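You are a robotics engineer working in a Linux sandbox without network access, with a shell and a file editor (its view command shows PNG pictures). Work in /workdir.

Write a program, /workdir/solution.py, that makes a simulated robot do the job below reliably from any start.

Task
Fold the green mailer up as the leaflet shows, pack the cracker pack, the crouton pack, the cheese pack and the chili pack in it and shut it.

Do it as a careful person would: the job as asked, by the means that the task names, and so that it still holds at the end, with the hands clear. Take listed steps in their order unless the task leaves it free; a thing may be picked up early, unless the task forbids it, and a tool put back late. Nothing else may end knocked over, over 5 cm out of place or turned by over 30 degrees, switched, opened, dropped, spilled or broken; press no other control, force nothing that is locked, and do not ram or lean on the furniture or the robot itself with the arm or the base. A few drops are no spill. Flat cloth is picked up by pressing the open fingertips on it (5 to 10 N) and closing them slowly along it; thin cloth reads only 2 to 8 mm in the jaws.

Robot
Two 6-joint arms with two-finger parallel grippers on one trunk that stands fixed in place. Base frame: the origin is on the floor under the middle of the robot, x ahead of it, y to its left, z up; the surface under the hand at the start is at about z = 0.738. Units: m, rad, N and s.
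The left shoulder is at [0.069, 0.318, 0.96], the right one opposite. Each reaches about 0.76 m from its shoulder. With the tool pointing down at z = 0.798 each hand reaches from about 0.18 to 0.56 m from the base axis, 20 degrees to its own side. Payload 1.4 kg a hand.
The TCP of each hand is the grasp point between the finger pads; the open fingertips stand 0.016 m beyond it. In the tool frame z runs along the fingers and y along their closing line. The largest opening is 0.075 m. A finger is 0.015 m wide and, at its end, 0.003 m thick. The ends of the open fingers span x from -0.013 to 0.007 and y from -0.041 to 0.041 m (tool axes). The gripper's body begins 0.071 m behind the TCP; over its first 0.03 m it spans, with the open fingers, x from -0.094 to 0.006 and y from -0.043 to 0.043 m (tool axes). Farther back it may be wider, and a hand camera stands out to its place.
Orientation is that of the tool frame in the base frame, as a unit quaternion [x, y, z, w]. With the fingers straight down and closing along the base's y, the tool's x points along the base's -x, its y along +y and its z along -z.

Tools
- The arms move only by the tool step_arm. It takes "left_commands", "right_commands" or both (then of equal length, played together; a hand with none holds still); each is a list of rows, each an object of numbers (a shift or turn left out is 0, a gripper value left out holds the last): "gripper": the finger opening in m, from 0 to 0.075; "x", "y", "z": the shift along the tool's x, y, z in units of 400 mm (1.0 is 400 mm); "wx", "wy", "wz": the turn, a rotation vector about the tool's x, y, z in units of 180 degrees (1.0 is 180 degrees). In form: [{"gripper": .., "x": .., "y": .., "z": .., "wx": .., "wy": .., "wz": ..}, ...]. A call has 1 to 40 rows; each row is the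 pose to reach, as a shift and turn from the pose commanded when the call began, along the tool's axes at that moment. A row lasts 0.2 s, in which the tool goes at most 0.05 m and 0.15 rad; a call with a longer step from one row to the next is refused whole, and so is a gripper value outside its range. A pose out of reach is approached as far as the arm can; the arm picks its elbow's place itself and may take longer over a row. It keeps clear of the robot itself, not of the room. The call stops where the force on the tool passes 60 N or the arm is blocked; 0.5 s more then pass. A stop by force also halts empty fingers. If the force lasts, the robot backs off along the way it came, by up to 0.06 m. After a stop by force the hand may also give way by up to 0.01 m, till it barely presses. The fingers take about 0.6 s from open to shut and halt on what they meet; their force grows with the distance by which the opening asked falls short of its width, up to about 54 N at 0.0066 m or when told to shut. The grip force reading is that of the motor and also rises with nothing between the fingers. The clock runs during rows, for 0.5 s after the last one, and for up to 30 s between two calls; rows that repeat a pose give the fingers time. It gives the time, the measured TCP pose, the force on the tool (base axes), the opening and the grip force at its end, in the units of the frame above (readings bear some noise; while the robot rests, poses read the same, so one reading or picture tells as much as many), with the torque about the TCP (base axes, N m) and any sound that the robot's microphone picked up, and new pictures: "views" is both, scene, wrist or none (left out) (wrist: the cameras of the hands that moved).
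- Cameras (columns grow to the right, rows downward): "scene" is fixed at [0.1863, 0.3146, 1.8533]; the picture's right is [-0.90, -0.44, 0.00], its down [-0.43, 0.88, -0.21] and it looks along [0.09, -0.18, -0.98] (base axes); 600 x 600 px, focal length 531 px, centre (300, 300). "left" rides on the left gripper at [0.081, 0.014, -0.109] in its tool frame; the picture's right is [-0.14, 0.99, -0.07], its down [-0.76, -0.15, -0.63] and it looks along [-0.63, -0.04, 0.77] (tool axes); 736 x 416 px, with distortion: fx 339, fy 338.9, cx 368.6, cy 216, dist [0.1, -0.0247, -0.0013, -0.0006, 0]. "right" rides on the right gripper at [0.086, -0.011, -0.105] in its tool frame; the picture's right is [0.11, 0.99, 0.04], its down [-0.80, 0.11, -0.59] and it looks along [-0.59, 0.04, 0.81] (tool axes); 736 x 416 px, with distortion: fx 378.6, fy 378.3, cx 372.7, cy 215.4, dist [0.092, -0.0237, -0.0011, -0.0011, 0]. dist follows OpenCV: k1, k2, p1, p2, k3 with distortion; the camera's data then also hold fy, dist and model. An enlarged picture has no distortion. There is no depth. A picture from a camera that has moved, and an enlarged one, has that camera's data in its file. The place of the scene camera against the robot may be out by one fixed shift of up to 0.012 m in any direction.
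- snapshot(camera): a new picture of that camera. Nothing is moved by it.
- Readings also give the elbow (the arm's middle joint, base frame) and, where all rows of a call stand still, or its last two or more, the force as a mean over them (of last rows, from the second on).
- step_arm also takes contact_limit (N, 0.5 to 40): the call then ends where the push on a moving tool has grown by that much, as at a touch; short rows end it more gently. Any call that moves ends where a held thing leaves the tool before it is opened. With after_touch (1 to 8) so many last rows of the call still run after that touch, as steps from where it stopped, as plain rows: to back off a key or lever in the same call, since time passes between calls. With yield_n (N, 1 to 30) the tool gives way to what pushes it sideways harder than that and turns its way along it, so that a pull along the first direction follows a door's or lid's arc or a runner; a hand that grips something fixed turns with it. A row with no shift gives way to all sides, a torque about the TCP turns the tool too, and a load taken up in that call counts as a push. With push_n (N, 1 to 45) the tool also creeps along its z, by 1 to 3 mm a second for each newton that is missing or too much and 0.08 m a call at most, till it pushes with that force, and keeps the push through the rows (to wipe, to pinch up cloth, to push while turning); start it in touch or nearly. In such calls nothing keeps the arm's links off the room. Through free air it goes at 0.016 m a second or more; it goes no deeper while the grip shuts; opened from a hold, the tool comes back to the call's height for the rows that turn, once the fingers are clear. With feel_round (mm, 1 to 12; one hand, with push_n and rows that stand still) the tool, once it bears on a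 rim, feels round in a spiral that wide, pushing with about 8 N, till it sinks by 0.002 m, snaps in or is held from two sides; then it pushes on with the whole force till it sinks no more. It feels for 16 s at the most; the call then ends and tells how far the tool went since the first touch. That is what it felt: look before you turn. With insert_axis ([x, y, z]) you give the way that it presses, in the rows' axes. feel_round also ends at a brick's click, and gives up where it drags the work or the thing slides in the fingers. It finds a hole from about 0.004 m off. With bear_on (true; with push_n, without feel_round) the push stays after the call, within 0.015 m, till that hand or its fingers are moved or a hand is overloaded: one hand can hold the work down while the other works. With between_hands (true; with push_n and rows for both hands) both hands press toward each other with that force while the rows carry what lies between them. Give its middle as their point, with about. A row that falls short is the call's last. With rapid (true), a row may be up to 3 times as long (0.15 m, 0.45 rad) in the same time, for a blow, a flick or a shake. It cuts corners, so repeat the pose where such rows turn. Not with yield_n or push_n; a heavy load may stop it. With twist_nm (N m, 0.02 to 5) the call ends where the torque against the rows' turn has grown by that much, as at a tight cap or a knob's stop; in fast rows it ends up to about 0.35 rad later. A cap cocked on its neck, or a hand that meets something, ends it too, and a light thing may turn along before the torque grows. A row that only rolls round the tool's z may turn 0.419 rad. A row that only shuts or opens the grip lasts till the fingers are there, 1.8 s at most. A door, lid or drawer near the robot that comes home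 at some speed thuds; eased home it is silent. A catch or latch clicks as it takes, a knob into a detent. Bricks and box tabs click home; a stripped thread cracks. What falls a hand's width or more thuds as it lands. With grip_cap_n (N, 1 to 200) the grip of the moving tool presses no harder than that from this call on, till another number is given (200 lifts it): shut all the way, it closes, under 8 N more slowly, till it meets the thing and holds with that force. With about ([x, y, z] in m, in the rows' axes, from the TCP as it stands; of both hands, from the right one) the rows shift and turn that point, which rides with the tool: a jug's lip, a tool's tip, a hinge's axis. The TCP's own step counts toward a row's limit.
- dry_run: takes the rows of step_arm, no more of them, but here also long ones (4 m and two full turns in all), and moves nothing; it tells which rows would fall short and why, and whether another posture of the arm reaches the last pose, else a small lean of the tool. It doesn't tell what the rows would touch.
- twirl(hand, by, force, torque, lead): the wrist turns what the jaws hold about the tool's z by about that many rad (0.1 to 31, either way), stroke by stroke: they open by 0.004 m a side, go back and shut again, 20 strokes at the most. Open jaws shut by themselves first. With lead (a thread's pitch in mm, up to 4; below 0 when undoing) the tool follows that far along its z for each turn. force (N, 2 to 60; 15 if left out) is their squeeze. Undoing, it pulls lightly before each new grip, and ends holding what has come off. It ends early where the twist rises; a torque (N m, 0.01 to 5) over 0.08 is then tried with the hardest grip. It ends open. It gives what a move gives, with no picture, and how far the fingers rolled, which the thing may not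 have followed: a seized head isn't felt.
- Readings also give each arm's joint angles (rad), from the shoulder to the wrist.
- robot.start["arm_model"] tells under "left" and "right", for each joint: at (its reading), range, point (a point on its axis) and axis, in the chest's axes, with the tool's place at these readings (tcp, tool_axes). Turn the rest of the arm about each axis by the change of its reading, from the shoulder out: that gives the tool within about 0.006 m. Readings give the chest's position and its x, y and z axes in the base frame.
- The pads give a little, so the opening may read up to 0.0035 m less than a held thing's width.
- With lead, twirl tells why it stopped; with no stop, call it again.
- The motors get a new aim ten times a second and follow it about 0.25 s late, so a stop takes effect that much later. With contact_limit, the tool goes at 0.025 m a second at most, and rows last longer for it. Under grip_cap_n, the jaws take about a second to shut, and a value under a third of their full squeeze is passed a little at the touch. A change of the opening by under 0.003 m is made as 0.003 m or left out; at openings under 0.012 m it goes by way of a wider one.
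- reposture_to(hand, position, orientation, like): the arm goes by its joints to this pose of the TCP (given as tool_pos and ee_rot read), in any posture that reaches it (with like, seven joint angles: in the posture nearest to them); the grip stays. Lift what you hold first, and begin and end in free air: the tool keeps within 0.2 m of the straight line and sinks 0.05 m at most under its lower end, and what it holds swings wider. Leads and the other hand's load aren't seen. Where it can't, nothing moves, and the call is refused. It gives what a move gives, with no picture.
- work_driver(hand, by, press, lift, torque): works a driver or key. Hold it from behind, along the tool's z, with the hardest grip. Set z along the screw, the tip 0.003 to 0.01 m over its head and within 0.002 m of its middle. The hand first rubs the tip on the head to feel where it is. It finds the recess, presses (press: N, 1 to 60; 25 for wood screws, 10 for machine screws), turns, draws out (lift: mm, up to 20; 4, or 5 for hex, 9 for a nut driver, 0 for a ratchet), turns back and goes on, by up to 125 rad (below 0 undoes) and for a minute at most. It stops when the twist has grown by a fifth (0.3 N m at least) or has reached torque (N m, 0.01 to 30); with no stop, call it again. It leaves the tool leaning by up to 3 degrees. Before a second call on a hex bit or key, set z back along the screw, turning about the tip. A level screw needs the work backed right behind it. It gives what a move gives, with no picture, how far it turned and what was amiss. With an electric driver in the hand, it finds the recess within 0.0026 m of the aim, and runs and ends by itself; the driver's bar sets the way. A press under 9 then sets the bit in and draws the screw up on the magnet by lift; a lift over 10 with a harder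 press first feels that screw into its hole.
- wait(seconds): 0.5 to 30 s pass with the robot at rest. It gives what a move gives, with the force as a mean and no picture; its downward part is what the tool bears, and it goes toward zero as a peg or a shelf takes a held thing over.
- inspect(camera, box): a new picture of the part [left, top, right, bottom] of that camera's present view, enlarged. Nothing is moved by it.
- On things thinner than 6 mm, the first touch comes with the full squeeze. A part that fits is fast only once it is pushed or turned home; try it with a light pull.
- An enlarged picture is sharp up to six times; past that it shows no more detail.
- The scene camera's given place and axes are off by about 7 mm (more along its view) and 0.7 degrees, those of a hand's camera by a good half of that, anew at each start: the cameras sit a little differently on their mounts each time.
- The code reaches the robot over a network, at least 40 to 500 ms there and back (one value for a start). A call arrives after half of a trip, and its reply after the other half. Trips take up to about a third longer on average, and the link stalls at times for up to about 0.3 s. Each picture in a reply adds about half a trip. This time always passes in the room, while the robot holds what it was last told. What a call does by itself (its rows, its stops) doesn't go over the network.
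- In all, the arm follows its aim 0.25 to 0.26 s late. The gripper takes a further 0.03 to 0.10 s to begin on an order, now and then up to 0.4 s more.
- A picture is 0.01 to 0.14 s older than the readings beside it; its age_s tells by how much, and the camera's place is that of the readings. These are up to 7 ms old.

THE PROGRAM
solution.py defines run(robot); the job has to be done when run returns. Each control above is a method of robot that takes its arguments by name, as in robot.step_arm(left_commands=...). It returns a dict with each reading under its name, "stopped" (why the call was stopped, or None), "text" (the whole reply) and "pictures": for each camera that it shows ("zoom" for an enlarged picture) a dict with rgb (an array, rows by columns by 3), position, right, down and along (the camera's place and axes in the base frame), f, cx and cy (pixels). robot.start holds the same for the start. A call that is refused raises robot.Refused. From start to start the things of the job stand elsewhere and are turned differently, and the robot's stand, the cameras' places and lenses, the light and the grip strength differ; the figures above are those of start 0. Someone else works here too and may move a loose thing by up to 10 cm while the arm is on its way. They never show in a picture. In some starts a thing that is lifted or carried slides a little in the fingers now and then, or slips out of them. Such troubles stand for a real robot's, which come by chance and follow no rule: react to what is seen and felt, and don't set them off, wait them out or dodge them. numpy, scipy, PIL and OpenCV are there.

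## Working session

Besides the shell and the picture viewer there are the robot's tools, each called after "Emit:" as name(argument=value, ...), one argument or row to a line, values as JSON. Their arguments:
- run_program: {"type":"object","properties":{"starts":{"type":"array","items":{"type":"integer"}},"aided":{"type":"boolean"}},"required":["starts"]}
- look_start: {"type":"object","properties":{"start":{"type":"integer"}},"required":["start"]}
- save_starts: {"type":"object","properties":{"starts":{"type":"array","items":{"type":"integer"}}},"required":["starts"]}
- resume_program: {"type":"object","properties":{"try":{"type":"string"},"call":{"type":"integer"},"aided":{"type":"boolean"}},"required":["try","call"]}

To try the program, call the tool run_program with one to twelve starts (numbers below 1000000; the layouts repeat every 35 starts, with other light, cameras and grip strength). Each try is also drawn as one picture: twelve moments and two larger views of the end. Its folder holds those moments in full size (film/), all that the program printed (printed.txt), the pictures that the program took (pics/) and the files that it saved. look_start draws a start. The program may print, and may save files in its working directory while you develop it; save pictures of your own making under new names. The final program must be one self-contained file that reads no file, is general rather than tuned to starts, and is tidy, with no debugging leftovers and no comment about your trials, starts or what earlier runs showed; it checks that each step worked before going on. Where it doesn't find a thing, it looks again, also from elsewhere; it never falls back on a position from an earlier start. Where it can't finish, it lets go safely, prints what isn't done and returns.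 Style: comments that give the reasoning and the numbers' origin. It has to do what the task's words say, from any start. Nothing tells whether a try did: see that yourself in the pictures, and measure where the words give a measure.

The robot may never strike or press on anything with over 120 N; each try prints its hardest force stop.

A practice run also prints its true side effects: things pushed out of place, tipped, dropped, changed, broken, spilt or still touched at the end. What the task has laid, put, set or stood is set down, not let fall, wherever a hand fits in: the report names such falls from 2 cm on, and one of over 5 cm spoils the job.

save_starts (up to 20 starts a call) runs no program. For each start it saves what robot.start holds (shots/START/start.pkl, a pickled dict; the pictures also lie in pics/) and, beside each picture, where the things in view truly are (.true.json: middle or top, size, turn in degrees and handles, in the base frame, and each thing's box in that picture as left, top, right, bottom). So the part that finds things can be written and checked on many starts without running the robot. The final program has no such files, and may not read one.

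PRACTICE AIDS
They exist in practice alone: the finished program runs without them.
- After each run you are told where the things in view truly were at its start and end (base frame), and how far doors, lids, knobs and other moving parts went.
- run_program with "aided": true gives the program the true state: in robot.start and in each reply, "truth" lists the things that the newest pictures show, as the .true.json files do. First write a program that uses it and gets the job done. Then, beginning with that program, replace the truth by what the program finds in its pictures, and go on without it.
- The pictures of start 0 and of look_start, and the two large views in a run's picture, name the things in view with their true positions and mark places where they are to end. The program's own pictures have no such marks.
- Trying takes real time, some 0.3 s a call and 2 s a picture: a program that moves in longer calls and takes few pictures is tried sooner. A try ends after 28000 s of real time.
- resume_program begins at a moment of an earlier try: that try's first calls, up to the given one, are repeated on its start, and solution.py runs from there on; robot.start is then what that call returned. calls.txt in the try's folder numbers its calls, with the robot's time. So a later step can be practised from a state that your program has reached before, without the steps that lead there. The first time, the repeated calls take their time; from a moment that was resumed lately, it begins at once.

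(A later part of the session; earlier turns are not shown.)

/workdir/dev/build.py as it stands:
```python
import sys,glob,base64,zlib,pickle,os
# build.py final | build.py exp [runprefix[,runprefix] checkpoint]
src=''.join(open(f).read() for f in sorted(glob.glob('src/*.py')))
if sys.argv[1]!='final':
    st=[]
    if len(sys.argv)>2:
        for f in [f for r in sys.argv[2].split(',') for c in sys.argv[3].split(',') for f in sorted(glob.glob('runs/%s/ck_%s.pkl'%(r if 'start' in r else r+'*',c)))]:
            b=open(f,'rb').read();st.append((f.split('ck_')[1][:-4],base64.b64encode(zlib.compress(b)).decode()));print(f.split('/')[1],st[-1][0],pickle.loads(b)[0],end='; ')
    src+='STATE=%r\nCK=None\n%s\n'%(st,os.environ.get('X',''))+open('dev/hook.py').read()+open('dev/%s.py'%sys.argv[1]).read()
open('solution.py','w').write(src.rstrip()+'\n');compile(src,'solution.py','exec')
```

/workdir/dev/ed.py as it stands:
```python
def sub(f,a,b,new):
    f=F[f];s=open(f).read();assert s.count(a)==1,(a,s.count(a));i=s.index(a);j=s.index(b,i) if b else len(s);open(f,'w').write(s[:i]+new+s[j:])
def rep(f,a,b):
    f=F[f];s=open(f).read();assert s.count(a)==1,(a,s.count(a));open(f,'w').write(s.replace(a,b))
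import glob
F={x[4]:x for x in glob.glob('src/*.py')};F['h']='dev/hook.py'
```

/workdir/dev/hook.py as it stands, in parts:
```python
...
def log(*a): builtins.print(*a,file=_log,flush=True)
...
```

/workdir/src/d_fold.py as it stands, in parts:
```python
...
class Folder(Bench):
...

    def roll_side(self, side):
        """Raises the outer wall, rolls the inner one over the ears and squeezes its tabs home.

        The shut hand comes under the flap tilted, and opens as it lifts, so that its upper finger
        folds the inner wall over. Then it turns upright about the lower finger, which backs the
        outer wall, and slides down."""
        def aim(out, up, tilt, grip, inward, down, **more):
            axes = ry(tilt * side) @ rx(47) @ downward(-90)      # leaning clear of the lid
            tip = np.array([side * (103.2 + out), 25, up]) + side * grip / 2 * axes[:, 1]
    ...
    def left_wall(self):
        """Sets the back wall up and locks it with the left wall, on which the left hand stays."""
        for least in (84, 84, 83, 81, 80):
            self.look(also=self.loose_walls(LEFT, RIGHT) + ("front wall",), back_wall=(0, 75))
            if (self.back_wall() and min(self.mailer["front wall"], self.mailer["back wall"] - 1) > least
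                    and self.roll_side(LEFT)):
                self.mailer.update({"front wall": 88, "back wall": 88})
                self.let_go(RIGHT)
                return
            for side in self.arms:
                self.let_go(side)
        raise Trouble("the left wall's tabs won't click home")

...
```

```bash
cd /workdir; cat > dev/cut.sh <<'E'
#!/bin/bash
# cut.sh run_start grepregex dropregex width
grep -E "$2" runs/${1/_/_start}/log.txt | sed -E "s/ (${3:-zzz})=[-0-9?\/]*//g; s/est\([^)]*\) //; s/LOOK [0-9.]*s/L/; s/out of reach, approached as far as the arm can//; s/ t=[0-9]+//" | cut -c1-${4:-140}
E
bash dev/cut.sh 083_7 'LOOK|raise|shoehorn:1|tuck_in|shut|>' 'bw|fw|[lr](be|fe|iw|ow|wt|lw)' | tail -19; for s in 084_11 085_9; do echo == $s; bash dev/cut.sh $s 'LOOK|pin_ears|back_wall:2[3-9]|roll_side:2[1-9]|>' '[lr](lw|ow|be)' 120 | sed -E 's/ tip\[[^]]*\]//; s/roll_side/rs/'| awk '/^L/{gsub(/ [lr](wt|iw)=[-0-9?\/]*/,"")}1' | head -42; done
```

```text
L #625 d(-13.3 5.5 0.1 0.5) tilt0 l=69/70 tf=-5/0 
L #633 d(-10.9 11.8 0.1 1.9) tilt0 l=88/92 
L #646 d(-9.6 9.2 0.1 1.3) tilt0 l=?/91 tf=?/14 
 #647 tuck_in:2 r tip[143 0 120] off[-1 0 1] w0 F[0.4 -0.1 0.5] d(-9 -10 1) l=88
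 #651 tuck_in:3 r tip[101 -2 62] off[2 -2 -4] w0 F[-0.2 0.1 -24.1] d(-9 -10 1) l=76 tf=16
 #655 raise_lid:8 l tip[38 -157 24] off[0 0 1] w0 F[1.1 1.1 -2. ] d(-9 -10 1) l=75 tf=16
 #656 raise_lid:9 l tip[38 -102 102] off[0 2 -1] w0 F[-1.1 -0.9 2. ] d(-9 -10 1) l=64 tf=18
L #659 d(-10.0 13.2 0.1 1.6) tilt0 l=64/68 tf=18/15 
 #664 shoehorn:10 l tip[38 -89 81] off[0 -11 -1] w0 F[0.7 6.5 -2.7] d(-13 -10 2) l=62 tf=62
 #665 shoehorn:12 l tip[37 -47 81] off[-1 3 3] w0 F[0.4 3.3 -0.5] d(-13 -10 2) l=49 tf=105
 #666 shoehorn:17 l tip[40 -52 52] off[2 3 4] w0 F[0.1 0.1 -1.9] d(-13 -10 2) l=58 tf=109
 #671 tuck_in:12 r tip[60 -21 104] off[0 7 7] w0 F[-1.9 -1. -9.7] d(-13 -10 2) l=69 tf=113
 #672 tuck_in:15 l tip[-34 -92 131] off[-2 -2 -7] w0 F[-0.5 -0.5 0.6] d(-15 -14 2) l=76 tf=98
 #673 tuck_in:17 r tip[64 -36 63] off[4 -2 -3] w0 F[-1.1 0.7 -8.2] d(-12 -16 1) l=91 tf=88
L #678 d(-10.9 9.2 0.1 0.8) tilt0 l=?/95 tf=?/82 
 #682 shut:14 r tip[7 -39 61] off[7 -5 -5] w0 F[-2.1 0.6 -15.1] d(-9 -11 1) l=91 tf=88
L #687 d(-10.6 8.2 0.1 1.0) tilt0 l=?/95 tf=?/88 
CK shut #689 d(-10.6 8.2 0.1 1.0) tilt0 l=?/95 tf=?/88 
REAL shut 403
== 084_11
L #382 d(-2.1 1.3 -1.4 1.0) tilt0 fw=78/75 bw=?/5 lfe=88/85 rfe=91/89 
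 #412 back_wall:24 l off[-2 -2 -8] w3 F[-0.2 -1.5 -3.6] d(-6 6 0) lfe=88 rfe=91
 #413 back_wall:24 l off[-1 -3 -7] w2 F[-0.4 -1.5 -1.8] d(-6 5 0) lfe=88 rfe=91
 #414 pin_ears:20 r off[5 -7 3] w30 F[-3.3 6.6 -16.6] d(-6 5 0) lfe=88 rfe=92
L #426 d(-2.6 5.4 -1.4 -0.0) tilt0 fw=86/84 bw=86/90 lfe=?/85 rfe=88/89 
L #433 d(-3.2 2.7 -1.4 0.7) tilt0 fw=78/75 bw=?/47 lfe=88/85 rfe=86/89 
 #458 back_wall:24 l off[-2 -4 -3] w2 F[0.1 -0.2 -6.1] d(-4 5 0) lfe=88 rfe=86
 #459 back_wall:24 l off[-2 -3 -2] w2 F[-0.3 -1. -3.1] d(-4 5 0) lfe=88 rfe=86
 #460 pin_ears:20 r off[6 -11 4] w30 F[-3.7 8.9 -20.3] d(-4 5 0) lfe=88 rfe=85
L #472 d(-3.8 5.3 -1.4 0.1) tilt0 fw=86/83 bw=88/91 lfe=?/85 rfe=88/89 
L #479 d(-3.9 3.8 -1.4 0.9) tilt0 fw=78/75 bw=?/47 lfe=88/85 rfe=86/89 
 #502 back_wall:24 l off[0 -6 -6] w3 F[-0.2 0.4 -6.9] d(-3 5 0) lfe=88 rfe=86
 #503 back_wall:24 l off[-1 -5 -5] w2 F[-0.2 0.2 -4.7] d(-3 5 0) lfe=88 rfe=86
 #504 pin_ears:20 r off[6 -6 3] w30 F[-3.5 6.5 -16.7] d(-3 5 0) lfe=88 rfe=86
L #517 d(-3.9 5.0 -1.4 -0.0) tilt0 fw=86/83 bw=88/91 lfe=?/85 rfe=89/89 
 #523 rs:21 l off[8 0 3] w36 F[0.7 4. -22.4] d(8 5 -3) lfe=90 liw=57 lwt=98 rfe=89
 #524 rs:26 l off[16 2 6] w21 F[-3.3 0.4 -2.3] d(8 6 -3) lfe=90 liw=81 lwt=85 rfe=89
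 #525 rs:26 l off[14 3 6] w17 F[-1.7 2.1 -5.2] d(8 6 -3) lfe=90 liw=93 lwt=77 rfe=89
 #526 rs:26 l off[10 4 7] w10 F[-0.4 2.4 -7.3] d(8 6 -3) lfe=90 liw=109 lwt=70 rfe=89
 #528 rs:26 l off[9 4 8] w9 F[0.9 4.1 -11.8] d(7 6 -3) lfe=90 liw=110 lwt=70 rfe=90
   > 529 heard: click, click
L #536 d(-1.5 0.8 -1.4 0.3) tilt0 fw=88/88 bw=87/88 lfe=90/90 rfe=?/89 
 #541 rs:21 r off[3 1 1] w35 F[-2.9 3.5 -22.3] d(-2 1 2) lfe=90 liw=90 lwt=91 rfe=90 riw=57 rwt=99
 #542 rs:26 r off[-5 3 3] w21 F[0.6 0.3 -2.5] d(-2 1 2) lfe=90 liw=90 lwt=91 rfe=90 riw=81 rwt=85
 #543 rs:26 r off[-3 3 5] w16 F[-0.7 1.6 -4.5] d(-2 1 2) lfe=90 liw=90 lwt=91 rfe=90 riw=97 rwt=75
 #544 rs:26 r off[0 4 6] w9 F[-2.1 2.4 -8.5] d(-3 2 2) lfe=90 liw=90 lwt=91 rfe=90 riw=110 rwt=70
   > 545 heard: click, click
L #555 d(-1.6 2.3 -1.4 0.6) tilt0 fw=?/88 bw=?/88 l=?/3 lfe=90/90 rfe=90/90 
== 085_9
L #385 d(10.0 -17.0 0.6 -2.5) tilt0 fw=77/76 bw=?/3 lfe=91/91 rfe=90/86 
 #414 back_wall:24 l off[-4 -2 -8] w3 F[-0.3 -2.4 -2.9] d(7 16 -7) lfe=91 rfe=90
 #415 back_wall:24 l off[-4 -3 -7] w2 F[-0.1 -1.8 -2.1] d(7 16 -6) lfe=91 rfe=90
 #416 pin_ears:20 r off[-1 0 5] w30 F[-1.4 3.2 -14.1] d(5 20 -5) lfe=91 rfe=94
L #428 d(10.7 -15.2 0.6 -1.7) tilt0 fw=90/90 bw=85/83 lfe=?/91 rfe=84/86 
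L #435 d(8.2 -16.3 0.6 -2.1) tilt0 fw=78/75 bw=?/44 lfe=91/91 rfe=80/86 
 #457 back_wall:24 l off[0 5 -5] w3 F[-0.6 -3.5 -1.6] d(12 21 -6) lfe=91 rfe=80
 #458 back_wall:24 l off[1 4 -4] w2 F[-0.5 -2.5 -1.2] d(12 20 -6) lfe=91 rfe=80
 #459 pin_ears:20 r off[2 1 6] w30 F[-2.3 3.4 -14.3] d(9 25 -4) lfe=91 rfe=81
L #471 d(10.2 -16.2 0.6 -1.6) tilt0 fw=90/91 bw=87/85 lfe=?/91 rfe=84/86 
 #477 rs:21 l off[4 3 4] w36 F[2.9 5. -20.4] d(20 13 -2) bw=87 lfe=91 liw=54 lwt=99 rfe=85
 #478 rs:26 l off[5 6 10] w9 F[1.8 4. -6.8] d(22 15 -2) lfe=90 liw=110 lwt=70 rfe=86
   > 479 heard: click, click
L #486 d(9.0 -18.8 0.6 -2.7) tilt0 fw=90/88 bw=87/88 lfe=90/90 rfe=?/86 
 #492 rs:21 r off[-1 0 3] w37 F[-1.2 2.3 -19.9] d(14 13 -2) lfe=90 liw=89 lwt=91 rfe=90 riw=54 rwt=
 #493 rs:26 r off[-3 0 5] w9 F[-0.4 2.1 -5.2] d(13 13 -2) lfe=90 liw=89 lwt=91 rfe=90 riw=106 rwt=7
   > 494 heard: click, click
L #504 d(9.2 -16.4 0.6 -2.1) tilt0 fw=?/88 bw=?/88 l=?/3 lfe=90/90 rfe=90/90 
```

```bash
cd /workdir; python3 - <<'E'
exec(open('dev/ed.py').read())
rep('d','for least in (84, 84, 83, 81, 80):','for least in (82, 82, 81, 79):      # the cameras tell the walls\' angles within 3 degrees')
rep('d','self.mailer["back wall"] - 1) > least','self.mailer["back wall"]) > least')
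E
rm -rf tmp/src_086; cp -r src tmp/src_086; python3 dev/build.py full
```

```text
(no output)
```

Emit:
run_program(
  starts=[35,37,40,45,47,52,54,49,53,48,39,41],
  aided=true,
)

```text
start 35: the program ran to its end; ended at 1270 s after 725 calls; force stops 0; side effects: none; picture: runs/086_start35/film.png
truly, at the start (base frame, m): green mailer middle [0.286, 0.143, 0.739], turned -90.0 degrees; cracker pack middle [0.243, 0.603, 0.747], turned -112.0 degrees; green mailer inside top [0.29, 0.143, 0.741], turned -90.0 degrees; crouton pack middle [0.356, -0.247, 0.747], turned -5.0 degrees; cheese pack middle [0.346, 0.575, 0.746], turned -138.0 degrees; chili pack middle [0.416, -0.067, 0.746], turned -116.0 degrees; green mailer right outer wall middle [0.287, 0.008, 0.739], turned to 0.0 degrees (shut 90.0, open 0.0); green mailer left inner wall middle [0.286, 0.347, 0.739], turned to 0.0 degrees (shut 90.0, open 0.0); green mailer right wall top middle [0.287, -0.027, 0.739], turned to 0.0 degrees (shut 90.0, open 0.0); green mailer left wall top middle [0.286, 0.313, 0.739], turned to 0.0 degrees (shut 90.0, open 0.0); green mailer right front ear middle [0.193, 0.014, 0.739], turned to -0.0 degrees (shut 90.0, open 0.0); green mailer right inner wall middle [0.287, -0.061, 0.739], turned to 0.0 degrees (shut 90.0, open 0.0); green mailer left outer wall middle [0.286, 0.278, 0.739], turned to 0.0 degrees (shut 90.0, open 0.0); green mailer left back ear middle [0.38, 0.272, 0.739], turned to 0.0 degrees (shut 90.0, open 0.0); green mailer right back ear middle [0.381, 0.015, 0.739], turned to 0.0 degrees (shut 90.0, open 0.0); green mailer front wall middle [0.191, 0.142, 0.739], turned to 0.0 degrees (shut 90.0, open 0.0)
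truly, at the end (base frame, m): green mailer middle [0.446, -0.015, 0.739], turned -95.0 degrees; green mailer right wall top middle [0.437, -0.115, 0.802], turned to 90.7 degrees (shut 90.0, open 0.0); green mailer right lid wing middle [0.438, -0.107, 0.777], turned to 89.0 degrees (shut 90.0, open 0.0); green mailer right outer wall middle [0.437, -0.118, 0.771], turned to 89.6 degrees (shut 90.0, open 0.0); green mailer left wall top middle [0.455, 0.085, 0.802], turned to 90.5 degrees (shut 90.0, open 0.0); green mailer right inner wall middle [0.438, -0.111, 0.771], turned to 88.6 degrees (shut 90.0, open 0.0); green mailer front wall middle [0.382, -0.009, 0.771], turned to 89.3 degrees (shut 90.0, open 0.0); green mailer left lid wing middle [0.454, 0.077, 0.777], turned to 89.0 degrees (shut 90.0, open 0.0); green mailer left outer wall middle [0.455, 0.088, 0.771], turned to 89.6 degrees (shut 90.0, open 0.0); green mailer tuck flap middle [0.385, -0.009, 0.77], turned to 88.4 degrees (shut 90.0, open 0.0); green mailer left inner wall middle [0.454, 0.081, 0.771], turned to 88.9 degrees (shut 90.0, open 0.0); green mailer lid middle [0.447, -0.015, 0.8], turned to 91.2 degrees (shut 90.0, open 0.0); green mailer back wall middle [0.509, -0.02, 0.771], turned to 90.9 degrees (shut 90.0, open 0.0)
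truly, parts that move: green mailer right outer wall turns from 90 (shut) to 0 (open) degrees: 0 at the start, 0 to 90.4 on the way, 89.6 at the end; green mailer left inner wall turns from 90 (shut) to 0 (open) degrees: 0 at the start, 0 to 111.5 on the way, 88.9 at the end; green mailer right wall top turns from 90 (shut) to 0 (open) degrees: 0 at the start, 0 to 98.8 on the way, 90.7 at the end; green mailer left wall top turns from 90 (shut) to 0 (open) degrees: 0 at the start, 0 to 91.3 on the way, 90.5 at the end; green mailer right front ear turns from 90 (shut) to 0 (open) degrees: -0 at the start, -2.3 to 162.3 on the way, 89.6 at the end; green mailer right inner wall turns from 90 (shut) to 0 (open) degrees: 0 at the start, 0 to 111.2 on the way, 88.6 at the end; green mailer left outer wall turns from 90 (shut) to 0 (open) degrees: 0 at the start, 0 to 90.9 on the way, 89.6 at the end; green mailer left back ear turns from 90 (shut) to 0 (open) degrees: 0 at the start, 0 to 156.6 on the way, 89.6 at the end

start 37: the program ran to its end; ended at 1694 s after 868 calls; force stops 0; side effects: none; picture: runs/086_start37/film.png
truly, at the start (base frame, m): green mailer middle [0.499, 0.114, 0.747], turned 137.0 degrees; cracker pack middle [0.418, 0.458, 0.755], turned -18.0 degrees; green mailer inside top [0.496, 0.111, 0.748], turned 137.0 degrees; crouton pack middle [0.552, 0.336, 0.755], turned -85.0 degrees; cheese pack middle [0.576, -0.235, 0.754], turned -65.0 degrees; chili pack middle [0.322, -0.256, 0.753], turned -19.0 degrees; green mailer tuck flap middle [0.307, -0.09, 0.747], turned to -0.0 degrees (shut 90.0, open 0.0); green mailer right inner wall middle [0.351, 0.254, 0.747], turned to 0.0 degrees (shut 90.0,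 open 0.0); green mailer right wall top middle [0.375, 0.23, 0.747], turned to 0.0 degrees (shut 90.0, open 0.0); green mailer lid middle [0.369, -0.024, 0.747], turned to 0.0 degrees (shut 90.0, open 0.0); green mailer right outer wall middle [0.401, 0.206, 0.747], turned to 0.0 degrees (shut 90.0, open 0.0); green mailer right front ear middle [0.47, 0.27, 0.747], turned to -0.0 degrees (shut 90.0, open 0.0); green mailer left lid wing middle [0.452, -0.104, 0.747], turned to 0.0 degrees (shut 90.0, open 0.0); green mailer right lid wing middle [0.284, 0.055, 0.747], turned to 0.0 degrees (shut 90.0, open 0.0); green mailer right back ear middle [0.341, 0.134, 0.747], turned to 0.0 degrees (shut 90.0, open 0.0); green mailer back wall middle [0.433, 0.044, 0.747], turned to -0.0 degrees (shut 90.0, open 0.0)
truly, at the end (base frame, m): green mailer middle [0.448, -0.005, 0.747], turned -96.0 degrees; green mailer right wall top middle [0.437, -0.105, 0.81], turned to 93.5 degrees (shut 90.0, open 0.0); green mailer left wall top middle [0.459, 0.094, 0.81], turned to 91.7 degrees (shut 90.0, open 0.0); green mailer right lid wing middle [0.438, -0.097, 0.784], turned to 89.0 degrees (shut 90.0, open 0.0); green mailer right outer wall middle [0.437, -0.108, 0.779], turned to 89.6 degrees (shut 90.0, open 0.0); green mailer right inner wall middle [0.438, -0.101, 0.778], turned to 85.8 degrees (shut 90.0, open 0.0); green mailer left lid wing middle [0.458, 0.087, 0.784], turned to 89.0 degrees (shut 90.0, open 0.0); green mailer left outer wall middle [0.459, 0.098, 0.779], turned to 89.6 degrees (shut 90.0, open 0.0); green mailer left inner wall middle [0.458, 0.091, 0.779], turned to 87.6 degrees (shut 90.0, open 0.0); green mailer front wall middle [0.384, 0.001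, 0.778], turned to 89.2 degrees (shut 90.0, open 0.0); green mailer tuck flap middle [0.387, 0.001, 0.777], turned to 88.7 degrees (shut 90.0, open 0.0); green mailer lid middle [0.448, -0.005, 0.808], turned to 90.9 degrees (shut 90.0, open 0.0); green mailer back wall middle [0.511, -0.012, 0.779], turned to 91.2 degrees (shut 90.0, open 0.0)
truly, parts that move: green mailer tuck flap turns from 90 (shut) to 0 (open) degrees: -0 at the start, -10.6 to 113 on the way, 88.7 at the end; green mailer right inner wall turns from 90 (shut) to 0 (open) degrees: 0 at the start, 0 to 106.7 on the way, 85.8 at the end; green mailer right wall top turns from 90 (shut) to 0 (open) degrees: 0 at the start, 0 to 98.6 on the way, 93.5 at the end; green mailer lid turns from 90 (shut) to 0 (open) degrees: 0 at the start, -1 to 91 on the way, 90.9 at the end; green mailer right outer wall turns from 90 (shut) to 0 (open) degrees: 0 at the start, 0 to 90.4 on the way, 89.6 at the end; green mailer right front ear turns from 90 (shut) to 0 (open) degrees: -0 at the start, -1.5 to 162.7 on the way, 89.6 at the end; green mailer left lid wing turns from 90 (shut) to 0 (open) degrees: 0 at the start, -1 to 96 on the way, 89 at the end; green mailer right lid wing turns from 90 (shut) to 0 (open) degrees: 0 at the start, 0 to 93 on the way, 89 at the end

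start 40: the program ran to its end; ended at 1416 s after 837 calls; force stops 0; side effects: none; picture: runs/086_start40/film.png
truly, at the start (base frame, m): green mailer middle [0.409, -0.003, 0.748], turned -145.0 degrees; cracker pack middle [0.459, 0.279, 0.756], turned -115.0 degrees; green mailer inside top [0.412, -0.006, 0.75], turned -145.0 degrees; crouton pack middle [0.389, -0.349, 0.756], turned 139.0 degrees; cheese pack middle [0.233, -0.315, 0.755], turned -144.0 degrees; chili pack middle [0.659, 0.294, 0.754], turned 107.0 degrees; green mailer front wall middle [0.355, 0.076, 0.748], turned to 0.0 degrees (shut 90.0, open 0.0); green mailer right front ear middle [0.25, 0.002, 0.748], turned to -0.0 degrees (shut 90.0, open 0.0); green mailer left front ear middle [0.462, 0.148, 0.748], turned to -0.0 degrees (shut 90.0, open 0.0); green mailer right back ear middle [0.357, -0.153, 0.748], turned to 0.0 degrees (shut 90.0, open 0.0); green mailer right wall top middle [0.27, -0.099, 0.748], turned to 0.0 degrees (shut 90.0, open 0.0); green mailer right outer wall middle [0.298, -0.079, 0.748], turned to 0.0 degrees (shut 90.0, open 0.0); green mailer right inner wall middle [0.241, -0.119, 0.748], turned to 0.0 degrees (shut 90.0, open 0.0); green mailer left outer wall middle [0.521, 0.074, 0.748], turned to 0.0 degrees (shut 90.0, open 0.0); green mailer right lid wing middle [0.423, -0.225, 0.748], turned to 0.0 degrees (shut 90.0, open 0.0); green mailer back wall middle [0.464, -0.082, 0.748], turned to -0.0 degrees (shut 90.0, open 0.0)
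truly, at the end (base frame, m): green mailer middle [0.431, -0.087, 0.748], turned -87.0 degrees; green mailer right wall top middle [0.436, -0.187, 0.811], turned to 92.8 degrees (shut 90.0, open 0.0); green mailer right front ear middle [0.4, -0.188, 0.779], turned to 89.6 degrees (shut 90.0, open 0.0); green mailer front wall middle [0.367, -0.09, 0.779], turned to 89.2 degrees (shut 90.0, open 0.0); green mailer tuck flap middle [0.37, -0.09, 0.778], turned to 88.6 degrees (shut 90.0, open 0.0); green mailer right lid wing middle [0.435, -0.179, 0.785], turned to 89.0 degrees (shut 90.0, open 0.0); green mailer right outer wall middle [0.436, -0.19, 0.78], turned to 89.6 degrees (shut 90.0, open 0.0); green mailer right inner wall middle [0.436, -0.183, 0.78], turned to 86.6 degrees (shut 90.0, open 0.0); green mailer lid middle [0.431, -0.087, 0.809], turned to 91.0 degrees (shut 90.0, open 0.0); green mailer left wall top middle [0.426, 0.013, 0.811], turned to 91.1 degrees (shut 90.0, open 0.0); green mailer left outer wall middle [0.426, 0.017, 0.78], turned to 89.6 degrees (shut 90.0, open 0.0); green mailer left lid wing middle [0.426, 0.006, 0.785], turned to 89.0 degrees (shut 90.0, open 0.0); green mailer left inner wall middle [0.426, 0.01, 0.78], turned to 88.3 degrees (shut 90.0, open 0.0); green mailer back wall middle [0.494, -0.084, 0.78], turned to 91.1 degrees (shut 90.0, open 0.0)
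truly, parts that move: green mailer front wall turns from 90 (shut) to 0 (open) degrees: 0 at the start, 0 to 135 on the way, 89.2 at the end; green mailer right front ear turns from 90 (shut) to 0 (open) degrees: -0 at the start, -1.4 to 161.2 on the way, 89.6 at the end; green mailer left front ear turns from 90 (shut) to 0 (open) degrees: -0 at the start, -1.4 to 162.3 on the way, 89.6 at the end; green mailer right back ear turns from 90 (shut) to 0 (open) degrees: 0 at the start, 0 to 155.5 on the way, 89.6 at the end; green mailer right wall top turns from 90 (shut) to 0 (open) degrees: 0 at the start, 0 to 99.1 on the way, 92.8 at the end; green mailer right outer wall turns from 90 (shut) to 0 (open) degrees: 0 at the start, 0 to 90.4 on the way, 89.6 at the end; green mailer right inner wall turns from 90 (shut) to 0 (open) degrees: 0 at the start, 0 to 110.2 on the way, 86.6 at the end; green mailer left outer wall turns from 90 (shut) to 0 (open) degrees: 0 at the start, 0 to 90.5 on the way, 89.6 at the end

start 45: the program ran to its end; ended at 1371 s after 788 calls; force stops 0; side effects: none; picture: runs/086_start45/film.png
truly, at the start (base frame, m): green mailer middle [0.348, -0.015, 0.739], turned -67.0 degrees; cracker pack middle [0.349, 0.312, 0.746], turned -150.0 degrees; green mailer inside top [0.352, -0.013, 0.74], turned -67.0 degrees; crouton pack middle [0.571, -0.16, 0.746], turned 153.0 degrees; cheese pack middle [0.519, 0.344, 0.746], turned 127.0 degrees; chili pack middle [0.295, -0.275, 0.745], turned -155.0 degrees; green mailer right front ear middle [0.311, -0.17, 0.739], turned to -0.0 degrees (shut 90.0, open 0.0); green mailer right outer wall middle [0.401, -0.139, 0.739], turned to 0.0 degrees (shut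 90.0, open 0.0); green mailer front wall middle [0.26, -0.052, 0.739], turned to 0.0 degrees (shut 90.0, open 0.0); green mailer right wall top middle [0.414, -0.171, 0.739], turned to 0.0 degrees (shut 90.0, open 0.0); green mailer right inner wall middle [0.428, -0.203, 0.739], turned to 0.0 degrees (shut 90.0, open 0.0); green mailer right back ear middle [0.485, -0.096, 0.739], turned to 0.0 degrees (shut 90.0, open 0.0); green mailer back wall middle [0.436, 0.023, 0.739], turned to 0.0 degrees (shut 90.0, open 0.0); green mailer left front ear middle [0.211, 0.067, 0.739], turned to -0.0 degrees (shut 90.0, open 0.0); green mailer left outer wall middle [0.295, 0.11, 0.739], turned to 0.0 degrees (shut 90.0, open 0.0); green mailer right lid wing middle [0.569, -0.047, 0.739], turned to 0.0 degrees (shut 90.0, open 0.0)
truly, at the end (base frame, m): green mailer middle [0.454, 0.018, 0.739], turned -92.0 degrees; green mailer right wall top middle [0.45, -0.082, 0.802], turned to 93.9 degrees (shut 90.0, open 0.0); green mailer left wall top middle [0.458, 0.118, 0.802], turned to 90.6 degrees (shut 90.0, open 0.0); green mailer right lid wing middle [0.45, -0.075, 0.776], turned to 89.0 degrees (shut 90.0, open 0.0); green mailer right outer wall middle [0.45, -0.086, 0.771], turned to 89.6 degrees (shut 90.0, open 0.0); green mailer right inner wall middle [0.45, -0.079, 0.77], turned to 85.5 degrees (shut 90.0, open 0.0); green mailer left lid wing middle [0.457, 0.11, 0.776], turned to 89.0 degrees (shut 90.0, open 0.0); green mailer left outer wall middle [0.458, 0.121, 0.771], turned to 89.6 degrees (shut 90.0, open 0.0); green mailer left inner wall middle [0.457, 0.114, 0.771], turned to 88.7 degrees (shut 90.0, open 0.0); green mailer front wall middle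 [0.389, 0.02, 0.77], turned to 89.2 degrees (shut 90.0, open 0.0); green mailer tuck flap middle [0.392, 0.02, 0.769], turned to 88.7 degrees (shut 90.0, open 0.0); green mailer lid middle [0.454, 0.018, 0.8], turned to 90.9 degrees (shut 90.0, open 0.0); green mailer back wall middle [0.517, 0.015, 0.771], turned to 91.2 degrees (shut 90.0, open 0.0)
truly, parts that move: green mailer right front ear turns from 90 (shut) to 0 (open) degrees: -0 at the start, -0.6 to 162.2 on the way, 89.6 at the end; green mailer right outer wall turns from 90 (shut) to 0 (open) degrees: 0 at the start, 0 to 90.4 on the way, 89.6 at the end; green mailer front wall turns from 90 (shut) to 0 (open) degrees: 0 at the start, 0 to 134.4 on the way, 89.2 at the end; green mailer right wall top turns from 90 (shut) to 0 (open) degrees: 0 at the start, 0 to 98.9 on the way, 93.9 at the end; green mailer right inner wall turns from 90 (shut) to 0 (open) degrees: 0 at the start, 0 to 109.7 on the way, 85.5 at the end; green mailer right back ear turns from 90 (shut) to 0 (open) degrees: 0 at the start, 0 to 155.3 on the way, 89.6 at the end; green mailer back wall turns from 90 (shut) to 0 (open) degrees: 0 at the start, 0 to 91.2 on the way, 91.2 at the end; green mailer left front ear turns from 90 (shut) to 0 (open) degrees: -0 at the start, -0.6 to 159.5 on the way, 89.6 at the end

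start 47: the program ran to its end; ended at 1477 s after 857 calls; force stops 0; side effects: none; picture: runs/086_start47/film.png
truly, at the start (base frame, m): green mailer middle [0.404, 0.084, 0.74], turned -120.0 degrees; cracker pack middle [0.663, 0.166, 0.748], turned 172.0 degrees; green mailer inside top [0.407, 0.082, 0.742], turned -120.0 degrees; crouton pack middle [0.521, 0.398, 0.748], turned -82.0 degrees; cheese pack middle [0.423, -0.224, 0.748], turned 139.0 degrees; chili pack middle [0.326, -0.251, 0.747], turned 127.0 degrees; green mailer right wall top middle [0.319, -0.063, 0.74], turned to 0.0 degrees (shut 90.0, open 0.0); green mailer right inner wall middle [0.302, -0.093, 0.74], turned to 0.0 degrees (shut 90.0, open 0.0); green mailer right outer wall middle [0.336, -0.033, 0.74], turned to 0.0 degrees (shut 90.0, open 0.0); green mailer left front ear middle [0.386, 0.243, 0.74], turned to -0.0 degrees (shut 90.0, open 0.0); green mailer front wall middle [0.321, 0.132, 0.74], turned to 0.0 degrees (shut 90.0, open 0.0); green mailer right back ear middle [0.421, -0.074, 0.74], turned to 0.0 degrees (shut 90.0, open 0.0); green mailer right front ear middle [0.258, 0.019, 0.74], turned to -0.0 degrees (shut 90.0, open 0.0); green mailer left outer wall middle [0.471, 0.201, 0.74], turned to 0.0 degrees (shut 90.0, open 0.0); green mailer left wall top middle [0.488, 0.232, 0.74], turned to 0.0 degrees (shut 90.0, open 0.0); green mailer left inner wall middle [0.505, 0.261, 0.74], turned to 0.0 degrees (shut 90.0, open 0.0)
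truly, at the end (base frame, m): green mailer middle [0.401, -0.019, 0.74], turned -92.0 degrees; cracker pack middle [0.366, 0.39, 0.748], turned -163.0 degrees; green mailer inside top [0.405, -0.019, 0.742], turned -92.0 degrees; crouton pack middle [0.433, 0.028, 0.751], turned -90.0 degrees; cheese pack middle [0.511, -0.34, 0.748], turned 175.0 degrees; chili pack middle [0.405, -0.374, 0.747], turned 168.0 degrees; green mailer right lid wing middle [0.462, -0.136, 0.867], turned to 4.9 degrees (shut 90.0, open 0.0); green mailer right wall top middle [0.398, -0.119, 0.803], turned to 90.0 degrees (shut 90.0, open 0.0); green mailer left lid wing middle [0.468, 0.095, 0.867], turned to 5.2 degrees (shut 90.0, open 0.0); green mailer left wall top middle [0.404, 0.081, 0.803], turned to 90.6 degrees (shut 90.0, open 0.0); green mailer right outer wall middle [0.398, -0.123, 0.772], turned to 89.6 degrees (shut 90.0, open 0.0); green mailer right inner wall middle [0.398, -0.115, 0.772], turned to 89.3 degrees (shut 90.0, open 0.0); green mailer tuck flap middle [0.469, -0.021, 0.956], turned to -0.0 degrees (shut 90.0, open 0.0); green mailer left outer wall middle [0.404, 0.084, 0.772], turned to 89.6 degrees (shut 90.0, open 0.0); green mailer left inner wall middle [0.403, 0.077, 0.772], turned to 88.7 degrees (shut 90.0, open 0.0); green mailer lid middle [0.467, -0.021, 0.866], turned to -0.3 degrees (shut 90.0, open 0.0)
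truly, parts that move: green mailer right wall top turns from 90 (shut) to 0 (open) degrees: 0 at the start, 0 to 99.5 on the way, 90 at the end; green mailer right inner wall turns from 90 (shut) to 0 (open) degrees: 0 at the start, 0 to 109.5 on the way, 89.3 at the end; green mailer right outer wall turns from 90 (shut) to 0 (open) degrees: 0 at the start, 0 to 90.4 on the way, 89.6 at the end; green mailer left front ear turns from 90 (shut) to 0 (open) degrees: -0 at the start, -1.9 to 161.8 on the way, 89.6 at the end; green mailer front wall turns from 90 (shut) to 0 (open) degrees: 0 at the start, 0 to 135.3 on the way, 89.3 at the end; green mailer right back ear turns from 90 (shut) to 0 (open) degrees: 0 at the start, 0 to 156.3 on the way, 89.6 at the end; green mailer right front ear turns from 90 (shut) to 0 (open) degrees: -0 at the start, -1.9 to 162.8 on the way, 89.6 at the end; green mailer left outer wall turns from 90 (shut) to 0 (open) degrees: 0 at the start, 0 to 90.4 on the way, 89.6 at the end

start 52: the program ran to its end; ended at 898 s after 411 calls; force stops 0; side effects: tb box back is still touched; picture: runs/086_start52/film.png
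truly, at the start (base frame, m): green mailer middle [0.529, 0.104, 0.742], turned 45.0 degrees; cracker pack middle [0.594, -0.132, 0.749], turned -91.0 degrees; green mailer inside top [0.526, 0.107, 0.744], turned 45.0 degrees; crouton pack middle [0.719, 0.445, 0.749], turned 31.0 degrees; cheese pack middle [0.433, -0.239, 0.749], turned -99.0 degrees; chili pack middle [0.591, 0.412, 0.749], turned 70.0 degrees; green mailer left inner wall middle [0.385, -0.041, 0.742], turned to 0.0 degrees (shut 90.0, open 0.0); green mailer tuck flap middle [0.33, 0.301, 0.742], turned to -0.0 degrees (shut 90.0, open 0.0); green mailer lid middle [0.394, 0.237, 0.742], turned to -0.0 degrees (shut 90.0, open 0.0); green mailer left wall top middle [0.409, -0.017, 0.742], turned to 0.0 degrees (shut 90.0, open 0.0); green mailer left lid wing middle [0.312, 0.156, 0.742], turned to 0.0 degrees (shut 90.0, open 0.0); green mailer left back ear middle [0.371, 0.079, 0.742], turned to 0.0 degrees (shut 90.0, open 0.0); green mailer left outer wall middle [0.434, 0.008, 0.742], turned to 0.0 degrees (shut 90.0, open 0.0); green mailer back wall middle [0.461, 0.171, 0.742], turned to -0.0 degrees (shut 90.0, open 0.0); green mailer right lid wing middle [0.475, 0.32, 0.742], turned to 0.0 degrees (shut 90.0, open 0.0); green mailer left front ear middle [0.505, -0.054, 0.742], turned to -0.0 degrees (shut 90.0, open 0.0)
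truly, at the end (base frame, m): green mailer middle [0.474, 0.009, 0.742], turned -87.0 degrees; cracker pack middle [0.437, -0.351, 0.749], turned 172.0 degrees; green mailer inside top [0.478, 0.009, 0.744], turned -87.0 degrees; crouton pack middle [0.719, 0.445, 0.749], turned 31.0 degrees; cheese pack middle [0.516, -0.417, 0.749], turned 165.0 degrees; chili pack middle [0.456, 0.587, 0.749], turned 126.0 degrees; green mailer back wall middle [0.569, 0.014, 0.742], turned to -0.0 degrees (shut 90.0, open 0.0); green mailer lid middle [0.663, 0.019, 0.742], turned to 0.0 degrees (shut 90.0, open 0.0); green mailer left back ear middle [0.562, 0.11, 0.771], turned to 97.0 degrees (shut 90.0, open 0.0); green mailer right back ear middle [0.575, -0.115, 0.742], turned to 0.1 degrees (shut 90.0, open 0.0); green mailer right outer wall middle [0.481, -0.126, 0.742], turned to 0.0 degrees (shut 90.0, open 0.0); green mailer right lid wing middle [0.671, -0.096, 0.742], turned to 0.1 degrees (shut 90.0, open 0.0); green mailer left lid wing middle [0.658, 0.135, 0.742], turned to 0.0 degrees (shut 90.0, open 0.0); green mailer left outer wall middle [0.466, 0.143, 0.742], turned to 0.1 degrees (shut 90.0, open 0.0); green mailer right wall top middle [0.483, -0.161, 0.742], turned to -0.0 degrees (shut 90.0, open 0.0); green mailer front wall middle [0.379, 0.003, 0.742], turned to -0.0 degrees (shut 90.0, open 0.0)
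truly, parts that move: green mailer left inner wall turns from 90 (shut) to 0 (open) degrees: 0 at the start, -0.4 to 0 on the way, -0.2 at the end; green mailer tuck flap turns from 90 (shut) to 0 (open) degrees: -0 at the start, -0 to -0 on the way, 0 at the end; green mailer lid turns from 90 (shut) to 0 (open) degrees: -0 at the start, -0 to 0.3 on the way, 0 at the end; green mailer left wall top turns from 90 (shut) to 0 (open) degrees: 0 at the start, -0.3 to 0.1 on the way, -0.1 at the end; green mailer left lid wing turns from 90 (shut) to 0 (open) degrees: 0 at the start, 0 to 0 on the way, 0 at the end; green mailer left back ear turns from 90 (shut) to 0 (open) degrees: 0 at the start, -5.5 to 162 on the way, 97 at the end; green mailer left outer wall turns from 90 (shut) to 0 (open) degrees: 0 at the start, -1.9 to 0.3 on the way, 0.1 at the end; green mailer back wall turns from 90 (shut) to 0 (open) degrees: -0 at the start, -0.1 to 0.6 on the way, -0 at the end

start 54: the program did not end by itself; ended at 518 s after 288 calls; force stops 0; side effects: tb box left back ear is still touched; picture: runs/086_start54/film.png
truly, at the start (base frame, m): green mailer middle [0.423, 0.088, 0.738], turned -97.0 degrees; cracker pack middle [0.495, 0.448, 0.745], turned -127.0 degrees; green mailer inside top [0.427, 0.087, 0.74], turned -97.0 degrees; crouton pack middle [0.757, 0.303, 0.745], turned -55.0 degrees; cheese pack middle [0.506, -0.263, 0.745], turned -1.0 degrees; chili pack middle [0.355, -0.306, 0.745], turned 150.0 degrees; green mailer right front ear middle [0.313, -0.028, 0.738], turned to -0.0 degrees (shut 90.0, open 0.0); green mailer left front ear middle [0.346, 0.227, 0.738], turned to -0.0 degrees (shut 90.0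, open 0.0); green mailer right outer wall middle [0.405, -0.046, 0.738], turned to 0.0 degrees (shut 90.0, open 0.0); green mailer right wall top middle [0.401, -0.081, 0.738], turned to 0.0 degrees (shut 90.0, open 0.0); green mailer right inner wall middle [0.396, -0.115, 0.738], turned to 0.0 degrees (shut 90.0, open 0.0); green mailer left outer wall middle [0.44, 0.221, 0.738], turned to 0.0 degrees (shut 90.0, open 0.0); green mailer front wall middle [0.328, 0.1, 0.738], turned to 0.0 degrees (shut 90.0, open 0.0); green mailer left wall top middle [0.445, 0.256, 0.738], turned to 0.0 degrees (shut 90.0, open 0.0); green mailer left inner wall middle [0.449, 0.29, 0.738], turned to 0.0 degrees (shut 90.0, open 0.0); green mailer left back ear middle [0.533, 0.203, 0.738], turned to 0.0 degrees (shut 90.0, open 0.0)
truly, at the end (base frame, m): green mailer middle [0.403, 0.01, 0.768], turned -94.0 degrees; cracker pack middle [0.495, 0.448, 0.745], turned -127.0 degrees; green mailer inside top [0.406, 0.01, 0.771], turned -94.0 degrees; cheese pack middle [0.454, -0.358, 0.745], turned -8.0 degrees; chili pack middle [0.346, -0.359, 0.745], turned 169.0 degrees; green mailer left back ear middle [0.479, 0.105, 0.836], turned to 90.1 degrees (shut 90.0, open 0.0); green mailer right front ear middle [0.308, -0.113, 0.739], turned to 0.0 degrees (shut 90.0, open 0.0); green mailer right outer wall middle [0.395, -0.125, 0.768], turned to 0.9 degrees (shut 90.0, open 0.0); green mailer left lid wing middle [0.578, 0.115, 0.858], turned to 0.0 degrees (shut 90.0, open 0.0); green mailer back wall middle [0.488, 0.005, 0.812], turned to 1.9 degrees (shut 90.0, open 0.0); green mailer left outer wall middle [0.411, 0.145, 0.768], turned to 0.9 degrees (shut 90.0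, open 0.0); green mailer right wall top middle [0.392, -0.16, 0.769], turned to 0.0 degrees (shut 90.0, open 0.0); green mailer left wall top middle [0.413, 0.179, 0.769], turned to -0.0 degrees (shut 90.0, open 0.0); green mailer right inner wall middle [0.39, -0.194, 0.769], turned to -0.0 degrees (shut 90.0, open 0.0); green mailer front wall middle [0.315, 0.015, 0.739], turned to 26.6 degrees (shut 90.0, open 0.0); green mailer right back ear middle [0.467, -0.094, 0.836], turned to 89.7 degrees (shut 90.0, open 0.0)
truly, parts that move: green mailer right front ear turns from 90 (shut) to 0 (open) degrees: -0 at the start, -0 to -0 on the way, 0 at the end; green mailer left front ear turns from 90 (shut) to 0 (open) degrees: -0 at the start, -0 to -0 on the way, 0 at the end; green mailer right outer wall turns from 90 (shut) to 0 (open) degrees: 0 at the start, 0 to 3.6 on the way, 0.9 at the end; green mailer right wall top turns from 90 (shut) to 0 (open) degrees: 0 at the start, 0 to 0 on the way, 0 at the end; green mailer right inner wall turns from 90 (shut) to 0 (open) degrees: 0 at the start, 0 to 0 on the way, -0 at the end; green mailer left outer wall turns from 90 (shut) to 0 (open) degrees: 0 at the start, 0 to 2.4 on the way, 0.9 at the end; green mailer front wall turns from 90 (shut) to 0 (open) degrees: 0 at the start, 0 to 27.1 on the way, 26.6 at the end; green mailer left wall top turns from 90 (shut) to 0 (open) degrees: 0 at the start, 0 to 0 on the way, -0 at the end

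start 49: the program ran to its end; ended at 963 s after 530 calls; force stops 0; side effects: tb box right back ear is still touched; tb box left back ear is still touched; picture: runs/086_start49/film.png
truly, at the start (base frame, m): green mailer middle [0.285, 0.151, 0.736], turned -93.0 degrees; cracker pack middle [0.416, -0.054, 0.743], turned -130.0 degrees; green mailer inside top [0.289, 0.151, 0.738], turned -93.0 degrees; crouton pack middle [0.522, 0.341, 0.743], turned -112.0 degrees; cheese pack middle [0.371, -0.203, 0.743], turned 131.0 degrees; chili pack middle [0.329, 0.488, 0.742], turned 67.0 degrees; green mailer left outer wall middle [0.293, 0.286, 0.736], turned to 0.0 degrees (shut 90.0, open 0.0); green mailer left wall top middle [0.295, 0.321, 0.736], turned to 0.0 degrees (shut 90.0, open 0.0); green mailer left front ear middle [0.199, 0.285, 0.736], turned to -0.0 degrees (shut 90.0, open 0.0); green mailer left inner wall middle [0.297, 0.355, 0.736], turned to 0.0 degrees (shut 90.0, open 0.0); green mailer right inner wall middle [0.273, -0.053, 0.736], turned to 0.0 degrees (shut 90.0, open 0.0); green mailer right wall top middle [0.275, -0.019, 0.736], turned to 0.0 degrees (shut 90.0, open 0.0); green mailer right outer wall middle [0.277, 0.016, 0.736], turned to 0.0 degrees (shut 90.0, open 0.0); green mailer left back ear middle [0.387, 0.274, 0.736], turned to 0.0 degrees (shut 90.0, open 0.0); green mailer right back ear middle [0.371, 0.017, 0.736], turned to 0.0 degrees (shut 90.0, open 0.0); green mailer right front ear middle [0.183, 0.028, 0.736], turned to -0.0 degrees (shut 90.0, open 0.0)
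truly, at the end (base frame, m): green mailer middle [0.4, 0.006, 0.736], turned -89.0 degrees; cracker pack middle [0.443, -0.4, 0.743], turned 164.0 degrees; green mailer inside top [0.404, 0.006, 0.738], turned -89.0 degrees; crouton pack middle [0.454, 0.455, 0.743], turned -158.0 degrees; cheese pack middle [0.546, -0.35, 0.743], turned 174.0 degrees; chili pack middle [0.329, 0.488, 0.742], turned 67.0 degrees; green mailer right back ear middle [0.441, -0.093, 0.77], turned to 90.0 degrees (shut 90.0, open 0.0); green mailer left back ear middle [0.438, 0.107, 0.77], turned to 90.1 degrees (shut 90.0, open 0.0); green mailer right outer wall middle [0.402, -0.127, 0.746], turned to 18.0 degrees (shut 90.0, open 0.0); green mailer left outer wall middle [0.398, 0.14, 0.746], turned to 17.8 degrees (shut 90.0, open 0.0); green mailer right front ear middle [0.359, -0.094, 0.772], turned to 89.9 degrees (shut 90.0, open 0.0); green mailer left front ear middle [0.356, 0.106, 0.772], turned to 89.8 degrees (shut 90.0, open 0.0); green mailer left lid wing middle [0.477, 0.123, 0.862], turned to 7.2 degrees (shut 90.0, open 0.0); green mailer right wall top middle [0.402, -0.16, 0.757], turned to 0.1 degrees (shut 90.0, open 0.0); green mailer right lid wing middle [0.481, -0.108, 0.862], turned to 6.9 degrees (shut 90.0, open 0.0); green mailer left wall top middle [0.397, 0.173, 0.757], turned to 0.1 degrees (shut 90.0, open 0.0)
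truly, parts that move: green mailer left outer wall turns from 90 (shut) to 0 (open) degrees: 0 at the start, 0 to 23.3 on the way, 17.8 at the end; green mailer left wall top turns from 90 (shut) to 0 (open) degrees: 0 at the start, 0 to 0.1 on the way, 0.1 at the end; green mailer left front ear turns from 90 (shut) to 0 (open) degrees: -0 at the start, -0.6 to 160.6 on the way, 89.8 at the end; green mailer left inner wall turns from 90 (shut) to 0 (open) degrees: 0 at the start, 0 to 0 on the way, -0 at the end; green mailer right inner wall turns from 90 (shut) to 0 (open) degrees: 0 at the start, 0 to 0 on the way, 0 at the end; green mailer right wall top turns from 90 (shut) to 0 (open) degrees: 0 at the start, 0 to 0.1 on the way, 0.1 at the end; green mailer right outer wall turns from 90 (shut) to 0 (open) degrees: 0 at the start, 0 to 23.4 on the way, 18 at the end; green mailer left back ear turns from 90 (shut) to 0 (open) degrees: 0 at the start, 0 to 158.3 on the way, 90.1 at the end

start 53: the program ran to its end; ended at 1055 s after 574 calls; force stops 0; side effects: tb box is still touched; picture: runs/086_start53/film.png
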